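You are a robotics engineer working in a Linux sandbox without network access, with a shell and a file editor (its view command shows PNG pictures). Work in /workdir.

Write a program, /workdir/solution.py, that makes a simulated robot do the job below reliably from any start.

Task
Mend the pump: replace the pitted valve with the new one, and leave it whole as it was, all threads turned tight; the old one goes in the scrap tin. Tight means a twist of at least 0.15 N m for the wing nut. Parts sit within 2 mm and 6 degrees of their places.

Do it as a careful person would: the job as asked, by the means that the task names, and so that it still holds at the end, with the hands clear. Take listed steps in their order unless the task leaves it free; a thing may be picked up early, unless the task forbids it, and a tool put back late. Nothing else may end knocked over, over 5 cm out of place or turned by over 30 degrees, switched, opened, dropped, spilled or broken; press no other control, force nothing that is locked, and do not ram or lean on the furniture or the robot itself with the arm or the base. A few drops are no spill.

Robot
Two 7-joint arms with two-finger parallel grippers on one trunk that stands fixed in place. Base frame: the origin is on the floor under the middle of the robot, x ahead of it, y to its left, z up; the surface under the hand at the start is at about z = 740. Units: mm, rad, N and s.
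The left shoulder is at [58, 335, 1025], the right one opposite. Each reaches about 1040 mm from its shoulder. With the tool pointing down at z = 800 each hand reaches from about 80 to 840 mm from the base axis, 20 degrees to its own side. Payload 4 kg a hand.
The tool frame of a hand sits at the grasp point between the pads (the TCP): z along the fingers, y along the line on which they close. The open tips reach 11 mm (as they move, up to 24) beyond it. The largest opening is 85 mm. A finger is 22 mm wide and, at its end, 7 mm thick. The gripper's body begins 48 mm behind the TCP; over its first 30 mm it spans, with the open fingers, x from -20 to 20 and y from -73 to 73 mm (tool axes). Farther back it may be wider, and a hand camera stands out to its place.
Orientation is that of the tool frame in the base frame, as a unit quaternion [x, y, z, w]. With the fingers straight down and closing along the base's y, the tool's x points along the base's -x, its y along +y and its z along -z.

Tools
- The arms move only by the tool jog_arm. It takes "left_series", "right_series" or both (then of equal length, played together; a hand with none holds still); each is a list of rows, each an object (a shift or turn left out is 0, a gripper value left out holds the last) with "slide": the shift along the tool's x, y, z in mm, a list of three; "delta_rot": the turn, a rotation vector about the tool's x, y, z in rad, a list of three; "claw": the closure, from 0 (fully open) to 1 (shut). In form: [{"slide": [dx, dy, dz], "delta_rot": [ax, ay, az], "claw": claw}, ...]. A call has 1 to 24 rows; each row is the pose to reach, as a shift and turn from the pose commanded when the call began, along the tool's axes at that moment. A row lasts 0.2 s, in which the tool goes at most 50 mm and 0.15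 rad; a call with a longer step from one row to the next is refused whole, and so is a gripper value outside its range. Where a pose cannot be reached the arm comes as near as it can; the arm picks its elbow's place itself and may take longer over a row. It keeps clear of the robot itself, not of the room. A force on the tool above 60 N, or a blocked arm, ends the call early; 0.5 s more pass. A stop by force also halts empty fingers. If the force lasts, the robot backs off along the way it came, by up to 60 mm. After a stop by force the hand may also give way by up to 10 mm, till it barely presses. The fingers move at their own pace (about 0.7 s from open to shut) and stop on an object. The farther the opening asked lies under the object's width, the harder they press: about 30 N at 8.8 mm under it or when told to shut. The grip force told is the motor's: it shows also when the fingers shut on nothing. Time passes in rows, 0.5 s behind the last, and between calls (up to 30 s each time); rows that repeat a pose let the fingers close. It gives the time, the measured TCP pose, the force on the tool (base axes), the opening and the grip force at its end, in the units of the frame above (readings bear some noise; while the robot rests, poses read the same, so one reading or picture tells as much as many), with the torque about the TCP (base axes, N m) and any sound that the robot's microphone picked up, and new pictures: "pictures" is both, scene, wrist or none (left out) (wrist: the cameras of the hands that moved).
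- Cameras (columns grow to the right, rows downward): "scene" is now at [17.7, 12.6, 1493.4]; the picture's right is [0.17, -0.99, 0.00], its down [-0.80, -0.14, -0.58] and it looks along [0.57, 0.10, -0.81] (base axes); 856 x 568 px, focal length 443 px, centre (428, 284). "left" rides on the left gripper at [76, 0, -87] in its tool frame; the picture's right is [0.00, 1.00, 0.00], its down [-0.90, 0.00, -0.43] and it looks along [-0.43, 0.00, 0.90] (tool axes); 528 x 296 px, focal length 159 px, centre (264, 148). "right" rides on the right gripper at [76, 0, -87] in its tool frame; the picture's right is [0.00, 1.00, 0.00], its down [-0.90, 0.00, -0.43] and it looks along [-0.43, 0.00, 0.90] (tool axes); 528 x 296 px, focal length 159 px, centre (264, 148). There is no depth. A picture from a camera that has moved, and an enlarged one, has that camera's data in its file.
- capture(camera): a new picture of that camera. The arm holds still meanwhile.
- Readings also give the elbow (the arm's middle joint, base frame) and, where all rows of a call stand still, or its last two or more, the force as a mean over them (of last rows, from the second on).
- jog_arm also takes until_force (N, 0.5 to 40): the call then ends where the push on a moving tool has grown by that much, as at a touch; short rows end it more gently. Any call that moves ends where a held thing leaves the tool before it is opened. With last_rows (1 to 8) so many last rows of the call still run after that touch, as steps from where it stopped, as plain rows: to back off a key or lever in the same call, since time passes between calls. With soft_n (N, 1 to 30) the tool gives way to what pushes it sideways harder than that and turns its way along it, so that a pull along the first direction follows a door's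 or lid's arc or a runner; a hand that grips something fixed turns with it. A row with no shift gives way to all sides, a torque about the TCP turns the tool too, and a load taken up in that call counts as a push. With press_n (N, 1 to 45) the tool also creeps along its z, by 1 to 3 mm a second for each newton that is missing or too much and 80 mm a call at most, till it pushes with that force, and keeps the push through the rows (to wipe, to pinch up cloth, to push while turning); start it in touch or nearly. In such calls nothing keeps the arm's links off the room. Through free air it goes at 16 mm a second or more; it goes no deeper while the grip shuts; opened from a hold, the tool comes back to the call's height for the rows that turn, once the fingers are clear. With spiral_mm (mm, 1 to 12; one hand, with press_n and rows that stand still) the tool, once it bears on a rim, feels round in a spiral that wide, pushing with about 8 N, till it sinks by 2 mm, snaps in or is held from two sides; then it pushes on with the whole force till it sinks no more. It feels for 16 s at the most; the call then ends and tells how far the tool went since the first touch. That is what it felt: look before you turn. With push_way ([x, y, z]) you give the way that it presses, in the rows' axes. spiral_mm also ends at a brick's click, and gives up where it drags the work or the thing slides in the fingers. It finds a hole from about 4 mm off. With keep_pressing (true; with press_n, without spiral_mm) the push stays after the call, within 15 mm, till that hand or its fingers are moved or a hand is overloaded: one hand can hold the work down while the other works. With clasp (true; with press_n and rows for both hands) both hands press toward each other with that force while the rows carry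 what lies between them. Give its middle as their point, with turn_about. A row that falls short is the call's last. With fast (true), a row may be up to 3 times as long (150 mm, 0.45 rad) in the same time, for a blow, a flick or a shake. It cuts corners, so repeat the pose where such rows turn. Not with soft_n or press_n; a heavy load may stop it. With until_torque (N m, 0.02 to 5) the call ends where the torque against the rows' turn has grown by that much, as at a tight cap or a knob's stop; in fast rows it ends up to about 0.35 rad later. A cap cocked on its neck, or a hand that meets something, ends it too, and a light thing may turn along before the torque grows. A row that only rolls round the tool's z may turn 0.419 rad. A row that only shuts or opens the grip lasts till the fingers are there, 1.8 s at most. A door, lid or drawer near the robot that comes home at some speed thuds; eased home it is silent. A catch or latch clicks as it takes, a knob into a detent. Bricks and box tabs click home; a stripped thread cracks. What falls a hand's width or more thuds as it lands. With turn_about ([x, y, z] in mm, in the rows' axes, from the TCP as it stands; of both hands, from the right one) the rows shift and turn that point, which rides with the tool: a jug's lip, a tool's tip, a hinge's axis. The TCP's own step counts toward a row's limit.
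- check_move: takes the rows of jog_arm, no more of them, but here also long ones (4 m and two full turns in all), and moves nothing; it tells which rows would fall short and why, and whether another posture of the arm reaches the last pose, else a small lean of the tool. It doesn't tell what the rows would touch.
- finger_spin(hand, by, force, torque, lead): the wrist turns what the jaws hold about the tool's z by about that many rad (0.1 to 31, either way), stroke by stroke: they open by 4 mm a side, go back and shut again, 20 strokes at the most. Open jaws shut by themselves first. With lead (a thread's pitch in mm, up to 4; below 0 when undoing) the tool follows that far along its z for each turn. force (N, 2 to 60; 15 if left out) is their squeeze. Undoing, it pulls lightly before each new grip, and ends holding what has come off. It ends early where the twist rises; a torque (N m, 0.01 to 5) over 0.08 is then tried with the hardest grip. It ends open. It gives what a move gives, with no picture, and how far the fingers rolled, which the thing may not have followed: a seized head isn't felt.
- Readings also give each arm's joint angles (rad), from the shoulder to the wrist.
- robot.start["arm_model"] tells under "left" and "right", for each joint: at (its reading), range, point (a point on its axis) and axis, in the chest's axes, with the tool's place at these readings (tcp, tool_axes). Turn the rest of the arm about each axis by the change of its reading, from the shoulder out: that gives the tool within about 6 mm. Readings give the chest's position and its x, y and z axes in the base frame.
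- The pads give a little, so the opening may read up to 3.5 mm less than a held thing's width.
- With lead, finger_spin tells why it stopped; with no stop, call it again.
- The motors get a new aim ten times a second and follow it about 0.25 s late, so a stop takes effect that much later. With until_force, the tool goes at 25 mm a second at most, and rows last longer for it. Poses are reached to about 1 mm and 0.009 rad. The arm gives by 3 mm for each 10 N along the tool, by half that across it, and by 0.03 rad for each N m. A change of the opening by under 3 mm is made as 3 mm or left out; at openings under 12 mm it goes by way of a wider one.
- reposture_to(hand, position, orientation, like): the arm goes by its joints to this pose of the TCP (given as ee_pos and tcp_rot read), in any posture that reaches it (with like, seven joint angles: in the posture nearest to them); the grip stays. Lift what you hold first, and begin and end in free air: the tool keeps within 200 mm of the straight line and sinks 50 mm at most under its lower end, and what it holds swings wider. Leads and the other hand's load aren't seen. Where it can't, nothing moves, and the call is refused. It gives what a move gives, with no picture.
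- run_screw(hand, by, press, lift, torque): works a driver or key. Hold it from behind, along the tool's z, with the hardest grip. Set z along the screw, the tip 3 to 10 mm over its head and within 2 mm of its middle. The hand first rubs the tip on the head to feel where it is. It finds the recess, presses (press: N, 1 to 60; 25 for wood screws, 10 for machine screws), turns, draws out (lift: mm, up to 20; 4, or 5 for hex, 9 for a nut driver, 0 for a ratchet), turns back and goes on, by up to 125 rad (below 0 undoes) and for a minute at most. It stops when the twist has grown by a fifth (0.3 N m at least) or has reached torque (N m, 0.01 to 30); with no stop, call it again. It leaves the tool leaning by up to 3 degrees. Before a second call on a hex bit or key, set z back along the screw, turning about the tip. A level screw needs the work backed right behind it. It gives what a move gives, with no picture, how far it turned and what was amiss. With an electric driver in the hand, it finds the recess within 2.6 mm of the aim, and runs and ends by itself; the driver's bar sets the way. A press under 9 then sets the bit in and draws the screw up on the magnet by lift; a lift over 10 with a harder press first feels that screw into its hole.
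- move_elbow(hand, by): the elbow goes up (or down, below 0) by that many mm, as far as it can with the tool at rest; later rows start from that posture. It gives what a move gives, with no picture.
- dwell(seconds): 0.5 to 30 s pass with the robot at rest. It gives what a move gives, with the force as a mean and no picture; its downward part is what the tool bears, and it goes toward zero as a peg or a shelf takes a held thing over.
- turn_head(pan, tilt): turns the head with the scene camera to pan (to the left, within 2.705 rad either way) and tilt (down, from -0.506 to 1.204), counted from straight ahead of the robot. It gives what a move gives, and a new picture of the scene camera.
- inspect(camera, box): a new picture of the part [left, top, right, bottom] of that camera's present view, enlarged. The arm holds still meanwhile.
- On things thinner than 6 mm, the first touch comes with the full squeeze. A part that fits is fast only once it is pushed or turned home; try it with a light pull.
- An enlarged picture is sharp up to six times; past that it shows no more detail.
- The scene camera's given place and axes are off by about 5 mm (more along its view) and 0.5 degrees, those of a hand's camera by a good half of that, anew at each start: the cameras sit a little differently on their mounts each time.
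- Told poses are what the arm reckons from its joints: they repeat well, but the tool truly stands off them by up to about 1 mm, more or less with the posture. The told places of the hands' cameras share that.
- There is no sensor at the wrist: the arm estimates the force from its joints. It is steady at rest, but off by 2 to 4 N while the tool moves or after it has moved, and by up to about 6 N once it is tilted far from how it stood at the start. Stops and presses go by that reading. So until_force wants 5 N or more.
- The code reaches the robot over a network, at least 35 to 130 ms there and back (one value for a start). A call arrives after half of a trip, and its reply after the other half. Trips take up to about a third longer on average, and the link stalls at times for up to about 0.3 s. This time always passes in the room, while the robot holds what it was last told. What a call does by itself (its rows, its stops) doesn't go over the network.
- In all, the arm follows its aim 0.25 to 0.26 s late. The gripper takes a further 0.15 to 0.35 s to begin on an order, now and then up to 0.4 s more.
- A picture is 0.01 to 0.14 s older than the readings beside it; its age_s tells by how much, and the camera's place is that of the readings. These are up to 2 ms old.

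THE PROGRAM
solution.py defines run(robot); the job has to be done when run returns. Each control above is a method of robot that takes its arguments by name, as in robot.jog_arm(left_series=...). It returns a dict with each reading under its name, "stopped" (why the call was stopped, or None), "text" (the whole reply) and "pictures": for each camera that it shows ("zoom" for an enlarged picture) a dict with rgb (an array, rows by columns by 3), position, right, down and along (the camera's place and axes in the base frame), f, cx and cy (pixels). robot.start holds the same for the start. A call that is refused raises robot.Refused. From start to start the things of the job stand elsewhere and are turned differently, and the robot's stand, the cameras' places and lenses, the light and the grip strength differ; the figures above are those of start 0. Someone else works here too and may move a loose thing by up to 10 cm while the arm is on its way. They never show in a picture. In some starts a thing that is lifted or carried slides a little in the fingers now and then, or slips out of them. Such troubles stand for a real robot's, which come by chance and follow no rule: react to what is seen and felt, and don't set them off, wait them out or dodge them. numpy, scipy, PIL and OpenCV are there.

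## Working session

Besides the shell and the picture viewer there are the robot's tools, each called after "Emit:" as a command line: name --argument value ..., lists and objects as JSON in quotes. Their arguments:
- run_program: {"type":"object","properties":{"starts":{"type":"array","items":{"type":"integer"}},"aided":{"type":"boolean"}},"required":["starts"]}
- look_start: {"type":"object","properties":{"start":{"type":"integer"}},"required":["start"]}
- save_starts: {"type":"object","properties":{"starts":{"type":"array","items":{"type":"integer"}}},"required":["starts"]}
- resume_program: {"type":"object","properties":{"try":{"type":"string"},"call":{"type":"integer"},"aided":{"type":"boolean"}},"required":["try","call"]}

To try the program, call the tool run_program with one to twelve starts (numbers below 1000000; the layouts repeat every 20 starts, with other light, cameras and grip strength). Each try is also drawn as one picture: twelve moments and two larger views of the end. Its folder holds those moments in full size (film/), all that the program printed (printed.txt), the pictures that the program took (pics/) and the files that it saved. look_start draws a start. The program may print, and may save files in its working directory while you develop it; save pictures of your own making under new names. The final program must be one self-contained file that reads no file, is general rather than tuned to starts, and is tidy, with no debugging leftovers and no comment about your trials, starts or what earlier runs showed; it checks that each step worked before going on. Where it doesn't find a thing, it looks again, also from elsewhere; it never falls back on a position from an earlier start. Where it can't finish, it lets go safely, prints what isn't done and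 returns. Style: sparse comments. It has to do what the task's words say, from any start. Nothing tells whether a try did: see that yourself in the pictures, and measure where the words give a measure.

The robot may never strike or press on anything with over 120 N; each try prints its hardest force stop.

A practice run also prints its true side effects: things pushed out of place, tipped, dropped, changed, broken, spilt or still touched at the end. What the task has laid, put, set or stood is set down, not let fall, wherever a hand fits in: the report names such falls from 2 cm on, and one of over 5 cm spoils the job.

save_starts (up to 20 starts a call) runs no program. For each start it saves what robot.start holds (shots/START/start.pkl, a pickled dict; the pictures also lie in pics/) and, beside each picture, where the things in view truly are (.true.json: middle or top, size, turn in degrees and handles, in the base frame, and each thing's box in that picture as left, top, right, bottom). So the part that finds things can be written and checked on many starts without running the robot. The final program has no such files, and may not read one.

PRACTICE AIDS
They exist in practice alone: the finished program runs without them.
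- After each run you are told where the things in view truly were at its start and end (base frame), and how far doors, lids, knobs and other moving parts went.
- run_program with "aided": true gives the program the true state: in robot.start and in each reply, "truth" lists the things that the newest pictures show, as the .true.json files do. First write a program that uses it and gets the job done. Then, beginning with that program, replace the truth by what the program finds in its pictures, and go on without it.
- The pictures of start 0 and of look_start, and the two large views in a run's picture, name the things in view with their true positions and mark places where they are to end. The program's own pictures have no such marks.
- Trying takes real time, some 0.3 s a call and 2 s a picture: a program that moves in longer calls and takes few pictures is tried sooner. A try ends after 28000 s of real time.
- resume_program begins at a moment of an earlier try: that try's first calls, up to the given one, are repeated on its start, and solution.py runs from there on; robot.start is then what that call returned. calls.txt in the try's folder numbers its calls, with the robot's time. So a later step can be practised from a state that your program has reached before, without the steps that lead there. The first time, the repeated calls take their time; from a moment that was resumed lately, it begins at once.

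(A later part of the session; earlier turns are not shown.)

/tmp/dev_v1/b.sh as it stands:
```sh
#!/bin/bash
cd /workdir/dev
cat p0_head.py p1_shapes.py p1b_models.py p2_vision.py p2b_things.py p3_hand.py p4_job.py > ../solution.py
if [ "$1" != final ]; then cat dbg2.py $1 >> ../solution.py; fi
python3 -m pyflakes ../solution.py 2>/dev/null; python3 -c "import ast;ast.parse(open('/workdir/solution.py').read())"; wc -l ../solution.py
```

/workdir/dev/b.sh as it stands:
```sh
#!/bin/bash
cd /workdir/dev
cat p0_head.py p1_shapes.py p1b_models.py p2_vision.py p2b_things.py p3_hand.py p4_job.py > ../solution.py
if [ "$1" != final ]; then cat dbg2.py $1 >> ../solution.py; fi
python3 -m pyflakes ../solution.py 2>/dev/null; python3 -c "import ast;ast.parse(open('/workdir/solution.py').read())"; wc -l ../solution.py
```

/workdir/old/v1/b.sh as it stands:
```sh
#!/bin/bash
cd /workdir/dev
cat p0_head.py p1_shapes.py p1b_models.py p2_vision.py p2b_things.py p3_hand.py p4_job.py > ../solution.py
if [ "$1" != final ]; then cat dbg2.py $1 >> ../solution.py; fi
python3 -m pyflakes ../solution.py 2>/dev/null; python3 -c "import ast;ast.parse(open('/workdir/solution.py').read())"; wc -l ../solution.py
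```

```bash
cd /workdir; sed -n 250,745p dev/p4_job.py
```

```text
        shot = self.first_board
        score, M = self.pump.follow(shot, 25, self.others(self.pump), (8, 8, 0, 0, 0, 0.02))
        if score > 0.4:
            self.scene_error += M[:3, 3] - self.middle
            shot.camera = pose(self.middle - M[:3, 3]) @ shot.camera
        self.board.pose = self.pump.pose
        score, M = self.board.follow(shot, 40, [], (8, 8, 0, 0, 0, 0.05))
        self.board.pose = M if score > SEEN else None
        for thing in (self.block, self.tin, self.new):
            found = thing.sightings(shot, self.middle, self.others(thing))
            thing.pose = found[0][1] if found else None
        self.visit(self.new)

    # ------------------------------------------------------------ getting about

    def hand_for(self, *points):
        """The hand that reaches all the points best, or else the first of them."""
        def spare(hand):
            return min(hand.stretch(tool(point, 0)) for point in points)
        if max(map(spare, self.hands)) < 0:
            points = points[:1]
        return max(self.hands, key=lambda hand: spare(hand) + 25 * (spare(hand) > 10 and hand.away))

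    def rise(self, hand):
        for point in hand.way_up(hand.place, self.floor + TRAVEL):
            if point[2] > hand.place[2] + 2:
                hand.move(point)
        if abs(hand.lean) > 0.3:
            hand.move(lean=0)
        if hand.cramped:
            hand.move(hand.way_up(hand.place, self.floor + TRAVEL + 70)[1])
            hand.reposture(hand.place, hand.yaw)
        hand.lift_elbow()

    def withdraw(self, but=None):
        for hand in self.hands:
            if hand is not but and hand.away:
                self.rise(hand)
                hand.move(hand.home, 0.6 * hand.sign)

    def travel(self, hand, at, yaw, width=None, lean=0.0):
        """Up, across at a safe height, and down to a point."""
        self.withdraw(but=hand)
        if gap(at, hand.place) > 15 or abs(yaw - hand.yaw) > 0.2 or abs(lean - hand.lean) > 0.2:
            self.rise(hand)
            low, high = hand.way_up(at, self.floor + TRAVEL)
            hand.move(high, yaw, 0, width)
            if abs(lean) > 0.2:
                hand.move(lean=lean)
            elif gap(low, high) > 2:
                hand.move(low)
            if np.linalg.norm(hand.place - at) < 2:
                return
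        hand.move(at, yaw, lean, width)

    # ------------------------------------------------------------ taking

    def picks(self, hand, part):
        """All ways to take a loose part, each with how awkward it is."""
        M, points = part.pose, apply(part.pose, part.points)
        first = heading(M[:3, 0] if part.period and not part.lying else M[:3, 2])
        liked = 0.0 if part.centre[0] > self.middle[0] + 60 else hand.across
        for lean, (play, shy) in product(LEANS, ((PLAY, 0), (6, 0), (6, 0.5), (6, 0.95))):
            for yaw in hand.yaws(lean, first):
                frame = tool(part.centre, yaw, lean)
                closing, hold = abs(frame[:3, 1] @ M[:3, :3]), inv(frame) @ M
                square = closing[2] < 0.25 and (not part.period or closing[0 if part.lying else 1] > 0.95)
                if square:
                    height, depth, width = part.side if part.lying else part.grasp
                    contact = apply(M, (0, 0, height))
                    steps = 0 if part is self.old else (not upright(hold)) + (not rightable(hold))
                    cost = 10 * closing[2] + 10 * steps
                elif part is self.bar and closing[0] > 0.25:
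                    continue
                else:
                    x, y, _ = apply(inv(frame), points).T
                    y = y[abs(x) < 11]
                    depth, width, contact = 8, np.ptp(y), apply(frame, (0, (y.max() + y.min()) / 2, 0))
                    cost = 28 + 3 * abs(np.sin(2 * (yaw - first)))
                # The pads' lowest corner is drawn in toward the contact till it clears the floor.
                corner = np.array([-8 * np.sign(lean), 0, depth])
                under = -frame[2, :3] @ corner
                spare = min(under, contact[2] - points[:, 2].min() - 0.7)
                if spare > 1 and width + play < 85:
                    at = contact + frame[:3, :3] @ ((spare / under - 1) * corner + (0, 0, depth - fingertip(width)))
                    cost += abs(yaw - liked) + 8 * abs(lean) + 12 * shy ** 2 + 0.6 * (PLAY - play)
                    yield cost, Pick(at, yaw, lean, width, width + play, square, shy * spare)

    def surroundings(self, part):
        """Points of all that stands round a part, and how far back the foot of the cards may be."""
        points = np.vstack([self.obstacles(but=part) - (0, 0, z) for z in (0, 15, 30, 60)])
        cards = max(apply(part.pose, part.points)[:, 0].max() + 3, self.middle[0] + 240)
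        return points[points[:, 2] > part.bottom(part.pose) + 2], cards

    def choose(self, hand, part, picks):
        """The easiest pick that has room and is in reach, if any. Those like a failed one come last."""
        (points, cards), rated = self.surroundings(part), []
        for cost, pick in sorted(picks, key=lambda p: p[0]):
            T, blocks = shift(z=pick.short) @ tool(*pick[:3]), gripper(pick.width, pick.opening)
            if hand.stretch(T) > 0 and sum(rating < cost - 6 for rating, _ in rated) < 6:
                x, _, z = apply(T, skeleton(blocks)).T
                room = min(clearance(T, blocks, points), (cards + 0.3 * (z - z.min()) - x).min(), 12)
                failed = sum(likeness(pick, bad) for bad in self.bad_picks)
                if room > 0.8 and failed < 1.5:
                    rated.append((cost - room / 2 + 6 * (room < 2.5) + 24 * failed, pick))
        return next((pick for _, pick in sorted(rated, key=lambda r: r[0])
                     if not pick.lean or hand.reaches(*pick[:3], self.floor + TRAVEL)), None)

    def best_pick(self, hand, part):
        if part.seated:
            yaw, width = hand.wound(heading(self.pump.pose[:3, 0]) + hand.across), part.grasp.width
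            return Pick(apply(part.pose, (0, 0, part.grasp.tcp)), yaw, 0.0, width, width + PLAY, True, 0)
        pick = self.choose(hand, part, self.picks(hand, part))
        if not pick:
            self.rake(hand, part)
            raise Trouble(f'the {part.name} had to be dragged into the open')
        return pick

    def rake(self, hand, part):
        """Drags a part that the fingers cannot get round away from its surroundings, under their shut tips."""
        points = apply(part.pose, part.points)
        top = np.append(part.centre[:2], points[:, 2].max())
        tips = [(apply(tool(top, yaw, lean), (0, 0, -fingertip(0))), yaw, lean)
                for lean in LEANS for yaw in hand.yaws(lean)]
        pick = self.choose(hand, part, [(8 * abs(lean) + abs(yaw) / 2, Pick(at, yaw, lean, 0, 0, False, 0))
                                        for at, yaw, lean in tips])
        if not pick:
            raise Trouble(f'the fingers cannot get at the {part.name}')
        around_it, cards = self.surroundings(part)
        tree = KDTree(around_it[:, :2])

        def room(way):
            shifted = [points + k * way for k in (0.2, 0.5, 1)]
            return sum(min(tree.query(P[:, :2])[0].min(), cards - P[:, 0].max(), 30) for P in shifted)

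        way = max((apply(spin(a), (25, 0, 0)) for a in np.arange(16) * PI / 8), key=room)
        self.approach(hand, pick)
        hand.feel(pick.at - (0, 0, 20))
        hand.go(hand.place + way, step=4, touching=True, press_n=8)
        hand.aim = hand.at
        self.rise(hand)

    def take(self, part, *goals):
        """Gets the part into a hand, if it can be into one that also reaches the goals."""
        if self.holder:
            return self.holder
        hand = None if part.seated else self.visit(part, *goals)
        if part.seated:
            hand = self.visit(self.pump, *goals)
        if part.seated and part in self.nuts:
            self.unscrew(hand, part)
        else:
            self.close_on(hand, part)
        self.lift(hand)
        return hand

    def lift(self, hand):
        start, part = hand.place, hand.part
        if hand.feel(start + (0, 0, 25), force=15) > 5 and hand.stopped and part:
            hand.go(start, step=5, touching=True)
            hand.release()
            raise Trouble(f'the {part.name} does not come up')
        self.rise(hand)

    def approach(self, hand, pick):
        height = max(pick.at[2] + 35, self.floor + 85)
        self.travel(hand, np.append(pick.at[:2], height), pick.yaw, pick.opening, pick.lean)

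    def close_on(self, hand, part):
        self.approach(hand, self.best_pick(hand, part))
        if not self.see(hand, part):
            raise Trouble(f'the {part.name} is not where it was')
        pick = self.best_pick(hand, part)
        self.approach(hand, pick)
        try:
            self.grip(hand, part, pick.at, pick.width, pick.square, max(pick.short + 1, 5 if part.lying else 2))
        except Trouble:
            self.bad_picks.append(pick)
            if self.failures(part.centre) == 2 and not part.seated:
                part.pose = None
            raise
        hand.clasp(part, pick.square)

    def grip(self, hand, part, at, width, square=True, short=2):
        if hand.feel(at, enough=short) > short:
            raise Trouble(f'something is in the way of the fingers at the {part.name}')
        hand.grip(0)
        self.check_width(hand, part, width, square)

    def check_width(self, hand, part, width, square=True):
        if not (width - 3.5 < hand.width < width + 3 if square else 1.5 < hand.width < width + 6):
            raise Trouble(f'the fingers did not close on the {part.name}')

    # ------------------------------------------------------------ setting down

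    def free_spot(self, hand, lean, hold, reached_by):
        """A point of the bare board, and a yaw, that leave room for the part and the gripper."""
        part, blocks, points = hand.part, gripper(hand.span, hand.span + PLAY), self.obstacles()
        held = np.vstack([apply(hold, part.points), skeleton(blocks)])
        taken = self.bad_spots + [other.centre for other in self.parts if other.pose is not None and not other.seated]
        for shot, margin in ((self.board_view(), 14), (self.first_board, 14), (self.first_board, 5)):
            grid, room = free_floor(shot, self.middle)
            grid, found = grid.reshape(-1, 3), []
            effort = np.linalg.norm(grid - self.middle, axis=1) + 0.6 * np.maximum(self.middle[0] - grid[:, 0], 0)
            if not hand.square:
                effort -= 8 * np.minimum(room.ravel(), 50)
            for yaw in hand.yaws(lean) if abs(lean) > 0.2 else [hand.across]:
                T = part.resting(tool((0, 0, 0), yaw, lean) @ hold, np.zeros(3)) @ inv(hold)
                outline = apply(T, held)
                spare = room_for(outline[outline[:, 2] < 2.5 * margin], room).ravel()
                span = np.linalg.norm(grid + apply(T, (0, 0, -WRIST)) - hand.shoulder, axis=1)
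                cost = effort - 8 * np.minimum(spare, 16) + 2 * np.maximum(420 - span, 0)
                cost[(spare < margin / 2) | (span < 340)] = np.inf
                for k in np.argsort(cost)[:np.isfinite(cost).sum()]:
                    there, later = pose(grid[k]) @ T, tool(grid[k] + (0, 0, part.grasp.tcp), yaw)
                    if (all(gap(grid[k], point) > 40 + 2 * margin for point in taken)
                            and all(arm.stretch(shift(z=100) @ there) > 15 for arm in reached_by)
                            and all(clearance(M, blocks, points) > margin for M in (there, later))):
                        found.append((cost[k], yaw, grid[k], there[:3, 3]))
                        break
            for _, yaw, spot, at in sorted(found, key=lambda f: f[0]):
                if abs(lean) <= 0.2 or hand.reaches(at, yaw, lean, self.floor + TRAVEL):
                    return spot, yaw
        raise Trouble(f'there is no room for the {part.name}')

    def set_down(self, hand, spot, yaw, lean=None):
        """Lowers the held part onto a point, upright unless a lean is given, and tells whether it is seen there."""
        part = hand.part

        def landing():
            slope = standing_lean(hand.hold) if lean is None else lean
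            return (part.resting(tool((0, 0, 0), yaw, slope) @ hand.hold, spot) @ inv(hand.hold))[:3, 3], slope

        at, slope = landing()
        self.travel(hand, at + (0, 0, 55), yaw, lean=slope)
        doubt = 5 if hand.square and hand.check_hold() else 35
        at, slope = landing()
        hand.move(at + (0, 0, 45), yaw, slope)
        if hand.feel(at - (0, 0, doubt + 3), enough=doubt + 6, step=4) > 2 * doubt + 3:
            self.bad_spots.append(spot)
            raise Trouble(f'something is in the way of the {part.name}')
        self.let_go(hand)
        return self.see(hand, part)

    def let_go(self, hand):
        hand.release()
        hand.move(hand.place + (0, 0, 50))

    def put_on_board(self, hand, reached_by):
        """Stands the held part on the board. One that is held too far askew is laid ready to be taken at a slant."""
        part, angle = hand.part, righting(hand.hold)
        if hand.square and (rightable(hand.hold) or not part.side):
            return self.set_down(hand, *self.free_spot(hand, standing_lean(hand.hold), hand.hold, reached_by))
        if not hand.square or abs(angle) > 2.6:
            lean = 0.6 * np.sign(angle) * hand.square
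            return self.set_down(hand, *self.free_spot(hand, lean, hand.hold, reached_by), lean)
        height, depth, width = part.side
        hold = shift(z=fingertip(width) - depth) @ pitch(PI - tilt(part.rests[1]) - SLANT) @ shift(z=-height)
        spot, yaw = self.free_spot(hand, SLANT, hold @ spin(PI / 2), [hand])
        return self.set_down(hand, spot, yaw if angle > 0 else hand.wound(yaw + PI), 0.0)

    def lay_aside(self, part):
        for _ in range(5):
            hand = self.take(part)
            if self.put_on_board(hand, [hand]) and tilt(part.pose) < 0.2:
                return
        raise Trouble(f'the {part.name} does not stand on the board')

    def make_ready(self, part):
        if part.pose is None or part.lying:
            self.lay_aside(part)

    def bring(self, part, thing, height):
        """Gets the part into a hand that reaches over the thing, upright if that is the pump."""
        goal = thing.pose[:3, 3] + (0, 0, height)
        for _ in range(6):
            hand = self.take(part, goal)
            if thing is self.pump and not (hand.square and upright(hand.hold)):
                self.put_on_board(hand, [hand])
            elif hand.stretch(tool(goal, 0)) < 0:
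                hand.square &= upright(hand.hold)
                self.put_on_board(hand, self.hands)
            else:
                return hand
        raise Trouble(f'the {part.name} cannot be brought to the {thing.name}')

    def scrap(self, part):
        if self.tin.pose is None:
            self.visit(self.tin)
        for _ in range(4):
            if not (self.holder or part.seated):
                self.visit(part)
                self.visit(self.tin)
                if (abs(apply(inv(self.tin.pose), part.centre)) < (40, 33, 28)).all():
                    return
            hand = self.bring(part, self.tin, 100)
            self.visit(self.tin)
            self.set_down(hand, self.tin.pose[:3, 3] + (0, 0, 3), 0.0, 0.0)
        raise Trouble(f'the {part.name} is not in the tin')

    # ------------------------------------------------------------ putting together

    def line_up(self, hand, part, yaw, above):
        """Holds the part upright over its seat, and gives the TCP's place with the part home."""
        self.visit(self.pump, yaw=yaw)
        if not (hand.square and hand.check_hold() and upright(hand.hold)):
            raise Trouble(f'the {part.name} has shifted in the fingers')
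        seat, lean = self.pump.pose @ part.seat, righting(hand.hold)
        if part is self.bar:
            yaw = hand.wound(yaw + heading(seat[:3, 0]) - heading((tool((0, 0, 0), yaw) @ hand.hold)[:3, 0]))
        at = seat[:3, 3] - apply(tool((0, 0, 0), yaw, lean), hand.hold[:3, 3])
        hand.move(np.append(at[:2], max(hand.place[2], at[2] + above)), yaw, lean)
        hand.move(at + (0, 0, above), yaw, lean)
        return at

    def put_in(self, part):
        hand = self.bring(part, self.pump, TRAVEL)
        at = self.line_up(hand, part, hand.across, 28)
        hand.feel(at - (0, 0, 7), enough=9, step=3)
        for radius, (x, y) in product((0.6, 1.2, 2.0, 3.0), ((1, 0), (-1, 1), (-1, -1), (1, -1), (0, 1))):
            if hand.at[2, 3] - at[2] > 2:
                hand.play([{'slide': [radius * x, radius * y, 0]}] * 2, touching=True, press_n=8)
                hand.aim[2, 3] = hand.at[2, 3]
        if not -5 < hand.at[2, 3] - at[2] < 2.5:
            raise Trouble(f'the {part.name} does not go home')
        self.let_go(hand)
        part.seated = True
        if not (self.see(hand, part, 4) and part.seated):
            raise Trouble(f'the {part.name} does not sit in its place')

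    # ------------------------------------------------------------ wing nuts

    def see_nut(self, hand, nut):
        """Finds from close by how a nut sits on its stud."""
        self.reseat()
        seat, others = self.pump.pose @ nut.seat, self.others(nut)
        self.travel(hand, apply(seat, (0, 0, nut.grasp.tcp + 35)), hand.across, NUT_OPENING)
        shot = hand.look(around(apply(seat, nut.middle), 26))
        guesses = [seat @ shift(z=z) @ spin(a) for z in (0, 4, 8) for a in np.arange(0, PI, 0.2)]
        score, M = best([(0.0, HERE)] + [nut.fit(M, shot, others, (1, 1, 2, 0, 0, 0.2))
                                         for M in search(NUT, guesses, shot, 2, others, 5)])
        if score < SEEN:
            nut.seated = False
            raise Trouble(f'the {nut.name} is not on its stud')
        nut.pose, nut.undone = M, M[2, 3] - seat[2, 3]

    def grip_nut(self, hand, nut, way):
        """Grips a nut on its stud, ready to turn it anticlockwise (way 1) or clockwise (way -1)."""
        self.see_nut(hand, nut)
        start = hand.mid_yaw - way * (PI / 2 - 0.4)
        at = apply(nut.pose, (0, 0, nut.grasp.tcp))
        hand.move(np.append(at[:2], hand.place[2]), start + wrap(heading(nut.pose[:3, 0]) - start, PI))
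        self.grip(hand, nut, at, nut.grasp.width)

    def regrip(self, hand, nut, way, at):
        """Lets go, turns back by half a turn, and grips again at the given place."""
        back = way * PI
        rows = [{'delta_rot': [0, 0, a], 'claw': 1 - NUT_OPENING / 85} for a in np.linspace(0, back, 9)]
        step = inv(hand.aim) @ tool(at, hand.yaw - back)
        rows.append({'slide': step[:3, 3].tolist(), 'delta_rot': [0, 0, back]})
        hand.play(rows + [{**rows[-1], 'claw': 1}], touching=True)
        self.check_width(hand, nut, nut.grasp.width)

    def comes_off(self, hand):
        """Pulls lightly; only a free nut lets the hand follow."""
        before = hand.at[2, 3]
        hand.play([{'slide': [0, 0, -4]}], touching=True)
        if hand.at[2, 3] - before > 2.6:
            return True
        hand.play([{'slide': [0, 0, 4]}], touching=True)
        return False

    def unscrew(self, hand, nut):
        self.grip_nut(hand, nut, 1)
        at, strokes = hand.place, 0
        while not (nut.undone > 5 and self.comes_off(hand)):
            if strokes == 24:
                raise Trouble(f'the {nut.name} does not come off')
            if strokes:
                self.regrip(hand, nut, 1, at)
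            angle = hand.mid_yaw + PI / 2 - hand.yaw
            if not hand.roll(angle, **({'until_torque': 0.8} if nut.undone > 2.5 else {})):
                raise Trouble(f'the {nut.name} jams on its stud')
            nut.undone += THREAD * angle
            at[2] += THREAD * angle
            strokes += 1
        nut.pose = tool(hand.at[:3, 3], hand.yaw) @ inv(tool((0, 0, nut.grasp.tcp), 0))
        hand.clasp(nut, True)

    def start_thread(self, nut):
        hand = self.bring(nut, self.pump, TRAVEL)
        at = self.line_up(hand, nut, hand.mid_yaw + PI / 2 + 1.1, 16)
        hand.feel(at + (0, 0, 3), enough=7, step=2)
        if not 5 < hand.at[2, 3] - at[2] < 11:
            raise Trouble(f'the {nut.name} did not meet its stud')
        hand.play([{'slide': [0, 0, 2]}], touching=True)
        hand.swing(hand.mid_yaw - PI / 2 - hand.yaw, apply(hand.aim, hand.hold[:3, 3]))
        hand.play([{'slide': [0, 0, -1]}], touching=True)
        if self.comes_off(hand):
            raise Trouble(f'the {nut.name} did not catch the thread')
        self.let_go(hand)
        nut.seated = True
        return hand

    def snug(self, hand, nut):
        """Creeps on while the twist is up; tells whether it gets tight, or so hard that the wings part the fingers."""
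        twists = []
        while len(twists) < 20 and hand.can_turn_to(hand.yaw) and (len(twists) < 4 or max(twists[-4:]) > 0.36):
            hand.roll(-0.04)
            twists.append(hand.twist)
            if len(twists) > 1 and min(twists[-2:]) >= (TIGHT if hand.width < nut.grasp.width + 1 else TIGHT / 2):
                return True
        return False

    def run_down(self, hand, nut):
        at, end = hand.place, hand.mid_yaw - PI / 2
        for _ in range(24):
            start = hand.yaw
            for _ in range(12):
                if hand.yaw > end + 0.05:
                    free = hand.roll(end - hand.yaw, 0.4 if nut.undone > 2.5 else 0.2, until_torque=0.35)
                    if not free and self.snug(hand, nut):
                        return True
            nut.undone -= THREAD * (start - hand.yaw)
            at[2] = max(at[2] - THREAD * (start - hand.yaw), (self.pump.pose @ nut.seat)[2, 3] + nut.grasp.tcp)
            self.regrip(hand, nut, -1, at)
        return False

    def screw_on(self, nut):
        if nut.pose is None and not self.holder:
            self.find(nut)
        hand = self.visit(self.pump) if nut.seated and not nut.crossed else self.start_thread(nut)
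        self.grip_nut(hand, nut, -1)
        tight = self.run_down(hand, nut)
        hand.grip(NUT_OPENING)
        self.rise(hand)
        self.see_nut(hand, nut)
        if nut.undone > 2.5:
            nut.crossed = True
            raise Trouble(f'the {nut.name} has not gone down to the bar')
        if not tight:
            raise Trouble(f'the {nut.name} does not get tight')

    # ------------------------------------------------------------ the whole

    def recover(self):
        for hand in self.hands:
            if not hand.part and hand.squeeze > 5:
                hand.grip(min(hand.width + PLAY, 85))
            if hand.away and hand.place[2] < self.floor + TRAVEL - 20:
                self.lift(hand)
        for thing in (self.tin, self.pump):
            if thing.pose is not None and not self.holder:
                self.see(self.hover_over(thing), thing, 25)

    def attempt(self, step, *parts):
        for _ in range(12):
            try:
                if self.troubled:
                    self.recover()
                step(*parts)
                self.troubled = False
                return True
            except (Trouble, self.robot.Refused) as trouble:
                print(f'Trouble: {trouble}.')
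                self.troubled = True
        return False

    def empty_hands(self):
        hand = self.holder
        if hand:
            hand.square = False
            self.put_on_board(hand, [hand])

    def lower_anywhere(self):
        hand = self.holder
        if hand:
            hand.feel(np.append(hand.place[:2], self.floor))
            self.let_go(hand)

    def work(self):
        steps = [('find the pump and its parts', self.survey), ('stand the new valve up', self.make_ready, self.new)]
        steps += [(f'take the {part.name} off', self.lay_aside, part) for part in self.nuts + [self.bar, self.vessel]]
        steps += [('put the pitted valve in the scrap tin', self.scrap, self.old)]
        steps += [(f'fit the {part.name}', self.put_in, part) for part in (self.new, self.vessel, self.bar)]
        steps += [(f'tighten the {nut.name}', self.screw_on, nut) for nut in self.nuts]
        while steps and self.attempt(*steps[0][1:]):
            steps.pop(0)
        if self.holder and not self.attempt(self.empty_hands):
            self.attempt(self.lower_anywhere)
        left = [step[0] for step in steps] + ([] if self.attempt(self.withdraw) else ['take the hands away'])
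        print('Not done: ' + '; '.join(left) + '.' if left else 'The pump is mended.')


def run(robot):
    Job(robot).work()
```

```bash
cd /workdir; cat dev/dbg2.py dev/x6.py dev/lg.sh
```

```text
# ---- debugging hooks (not part of the final program)
import pickle, time, traceback, builtins
np.set_printoptions(suppress=True, precision=1, linewidth=220)
_log = open('log.txt', 'w', buffering=1)
D = dict(depth=0, calls=0, t=0.0, truth=None, job=None)
SHOTS = []
def log(*a): builtins.print('%4d %6.1f' % (D['calls'], D['t']), ' ' * D['depth'], *a, file=_log)
def print(*a):
    log('PRINT', *a); builtins.print('[%d]' % D['calls'], *a)
def brief(x):
    if isinstance(x, Hand): return x.side
    if isinstance(x, Thing): return x.name
    if isinstance(x, float): return '%.2f' % x
    if isinstance(x, np.ndarray) and x.shape == (4, 4): return '%s h%.2f t%.1f' % (x[:3, 3], heading(x[:3, 0] if tilt(x) < .3 else x[:3, 2]), np.degrees(tilt(x)))
    if isinstance(x, (list, tuple)): return '(' + ' '.join(brief(v) for v in x) + ')'
    if callable(x): return x.__name__
    return str(x)
def traced(cls, names):
    for name in names.split():
        if not hasattr(cls, name): continue
        def make(f, name):
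            def g(self, *a, **k):
                log(name, *[brief(x) for x in a], *['%s=%s' % (n, brief(v)) for n, v in k.items()])
                D['depth'] += 1
                try:
                    r = f(self, *a, **k)
                    if r is not None and not isinstance(r, Hand): log('->', brief(r))
                    return r
                finally: D['depth'] -= 1
            g.__name__ = name
            return g
        setattr(cls, name, make(getattr(cls, name), name))
class Spy:
    def __init__(s, robot): s.r, s.start, s.Refused = robot, robot.start, robot.Refused
    def __getattr__(s, name):
        def call(**k):
            r = getattr(s.r, name)(**k)
            D['calls'] += 1
            if name != 'check_move': pass
            else: log('check_move', r['text'][:200])
            D['t'] = r.get('time', D['t'])
            if r.get('truth') is not None and r.get('pictures'): D['truth'] = r['truth']
            for side in ('left', 'right'):
                if name == 'jog_arm' and side + '_series' in k or k.get('hand') == side:
                    R = Rotation.from_quat(r[side + '_tcp_rot']).as_matrix()
                    snd = [l for l in r['text'].split('\n') if 'sound' in l or 'heard' in l or 'out of reach' in l or 'short' in l]
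                    log('.', side[0], len(k.get(side + '_series', ())) or name, np.array(r[side + '_ee_pos']), 'y%.2f' % (heading(R[:, 1]) - PI / 2), 'w', r[side + '_gripper_width'], 'F', r[side + '_force'], 'M', r[side + '_moment'][2], 'q', ' '.join('%.1f' % q for q in r[side + '_joint angles']), 'e%d' % r[side + '_elbow'][2], str(r['stopped'] or '')[:130], *snd)
            return r
        return call
def keep(tag, shot, fits=(), **kw):
    ok, jpg = cv2.imencode('.png', shot.rgb)
    SHOTS.append(dict(tag=tag, call=D['calls'], png=jpg, f=shot.f, centre=shot.centre, camera=shot.camera, truth=D['truth'], fits=list(fits), **kw))
_look = Hand.look
def look(self, *a, **k):
    shot = _look(self, *a, **k)
    keep(self.side, shot, at=self.at, w=self.width, held=(self.part.name, self.hold.copy()) if self.part else None)
    shot.rec = SHOTS[-1]
    return shot
Hand.look = look
_over = Job.overview
def overview(self, *a, **k):
    shot = _over(self, *a, **k); keep('scene', shot); shot.rec = SHOTS[-1]
    return shot
Job.overview = overview
def true_near(thing, M):
    if not D['truth']: return ''
    key = {'scrap tin': 'pump tin', 'pump': 'feed pump'}.get(thing.name, thing.name.replace('left ', '').replace('right ', ''))
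    c = apply(M, (30, 0, 62) if thing.name == 'pump' else thing.middle)
    T = [t for t in D['truth'] if t['name'] == key]
    if not T: return 'no truth'
    t = min(T, key=lambda t: gap(t.get('centre', t.get('top')), c))
    return 'err %s tyaw %s ttilt %s' % (c - t.get('centre', t.get('top')), t.get('yaw'), t.get('tilt'))
def fitted(name):
    f = getattr(Thing, name)
    def g(self, shot, *a, **k):
        D['depth'] += 100; t0 = time.process_time()
        try: r = f(self, shot, *a, **k)
        finally: D['depth'] -= 100
        if D['depth'] < 100:
            for s, M in (r[:4] if name == 'sightings' else [r]):
                log('*', name, self.name, '%.2f' % s, brief(M), true_near(self, M), 'cpu %.1f' % (time.process_time() - t0))
                if hasattr(shot, 'rec'): shot.rec['fits'].append((self.name, s, M))
            if hasattr(shot, 'rec'): shot.rec['known'] = [(t.name, t.pose, getattr(t, 'seated', None)) for t in D['job'].parts + [D['job'].pump, D['job'].tin, D['job'].block, D['job'].board]]
        return r
    setattr(Thing, name, g)
for n in ('follow', 'match', 'sightings'): fitted(n)
_hold = Hand.check_hold
def check_hold(self):
    was = self.hold.copy(); r = _hold(self); M = self.at @ self.hold
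    shot = Shot(dict(rgb=cv2.imdecode(SHOTS[-1]['png'], 1), f=SHOTS[-1]['f'], cx=SHOTS[-1]['centre'][0] + .5, cy=SHOTS[-1]['centre'][1] + .5), SHOTS[-1]['camera'], placed(pads(self.width) + knuckles(self.width), self.at))
    s = agreement(self.part.body, M, shot)
    log('* hold', self.part.name, r, '%.2f' % s, was[:3, 3], '->', self.hold[:3, 3], 'pitch %.1f' % np.degrees(np.arctan2(self.hold[0, 2], -self.hold[2, 2])), true_near(self.part, M))
    SHOTS[-1]['fits'].append((self.part.name, s, M))
    return r
Hand.check_hold = check_hold
traced(Job, 'survey see find changes follow_up visit take best_pick rake close_on free_spot set_down let_go lay_aside bring scrap line_up put_in see_nut grip_nut comes_off unscrew start_thread snug screw_on recover put_on_board')
traced(Hand, 'reposture')
_run = run
def run(robot):
    _init = Job.__init__
    def init(self, r): _init(self, r); D['job'] = self
    Job.__init__ = init
    try: (globals().get('experiment') or _run)(Spy(robot))
    except Exception: log(traceback.format_exc()); builtins.print(traceback.format_exc()[-700:])
    finally: pickle.dump(SHOTS, open('shots.pkl', 'wb'))

_see_nut = Job.see_nut
def see_nut(self, hand, nut):
    _see_nut(self, hand, nut); log('* nut undone %.2f' % nut.undone, true_near(nut, nut.pose)); SHOTS[-1]['fits'].append((nut.name, 0, nut.pose))
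Job.see_nut = see_nut
def experiment(robot):
    rng = np.random.default_rng(int(abs(sum(robot.start['left_ee_pos']) * 10 + sum(robot.start['right_ee_pos']) * 10)))
    plan = dict(n=0, wait=None, drops=set(rng.choice(12, 3, replace=False).tolist()))
    _clasp, _play = Hand.clasp, Hand.play
    def clasp(self, part, square):
        _clasp(self, part, square)
        plan['wait'] = int(rng.choice([0, 1, 1, 1, 2, 2, 3])) if plan['n'] in plan['drops'] else None
        plan['n'] += 1
    def play(self, rows, touching=False, **options):
        far = np.linalg.norm(rows[-1].get('slide', 0)) > 15
        if self.part and far and plan['wait'] is not None:
            plan['wait'] -= 1
            if plan['wait'] < 0:
                plan['wait'] = None
                part, self.part = self.part, None
                k = int(rng.integers(len(rows)))
                claw = 1 - min(self.width + 14, 85) / 85
                rows = rows[:k] + [{**r, 'claw': claw} for r in rows[k:k + 3]]
                _play(self, rows, True)
                _play(self, [{'claw': claw}] * 3, True)
                builtins.print('[%d] DROP' % D['calls'], part.name, self.at[:3, 3] - D['job'].middle)
                log('DROP', part.name)
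                self.part = part
                return _play(self, [{'claw': 1}], True)
        return _play(self, rows, touching, **options)
    Hand.clasp, Hand.play = clasp, play
    _run(robot)
#!/bin/bash
# lg.sh RUN_startS a b [m]
awk -v a=$2 -v b=$3 '$1>=a && $1<=b' /workdir/runs/$1/log.txt | if [ -z "$4" ]; then grep -v "^ *[0-9]* *[0-9.]* *\. "; else sed 's/ q [-0-9. ]* e[0-9]*//'; fi | grep -v "check_move every\| -> True\| take \| bring \| recover\| close_on\| best_pick\| see \| visit " | sed 's/  */ /g; s/stopped in row \([0-9]*\) ([a-z]* hand): the force on the tool changed.*/TOUCH \1/; s/ cpu [0-9.]*//' | cut -c1-190
```

```bash
cd /workdir; cp -r dev old/v4; dev/b.sh x6.py
```

```text
1747 ../solution.py
```

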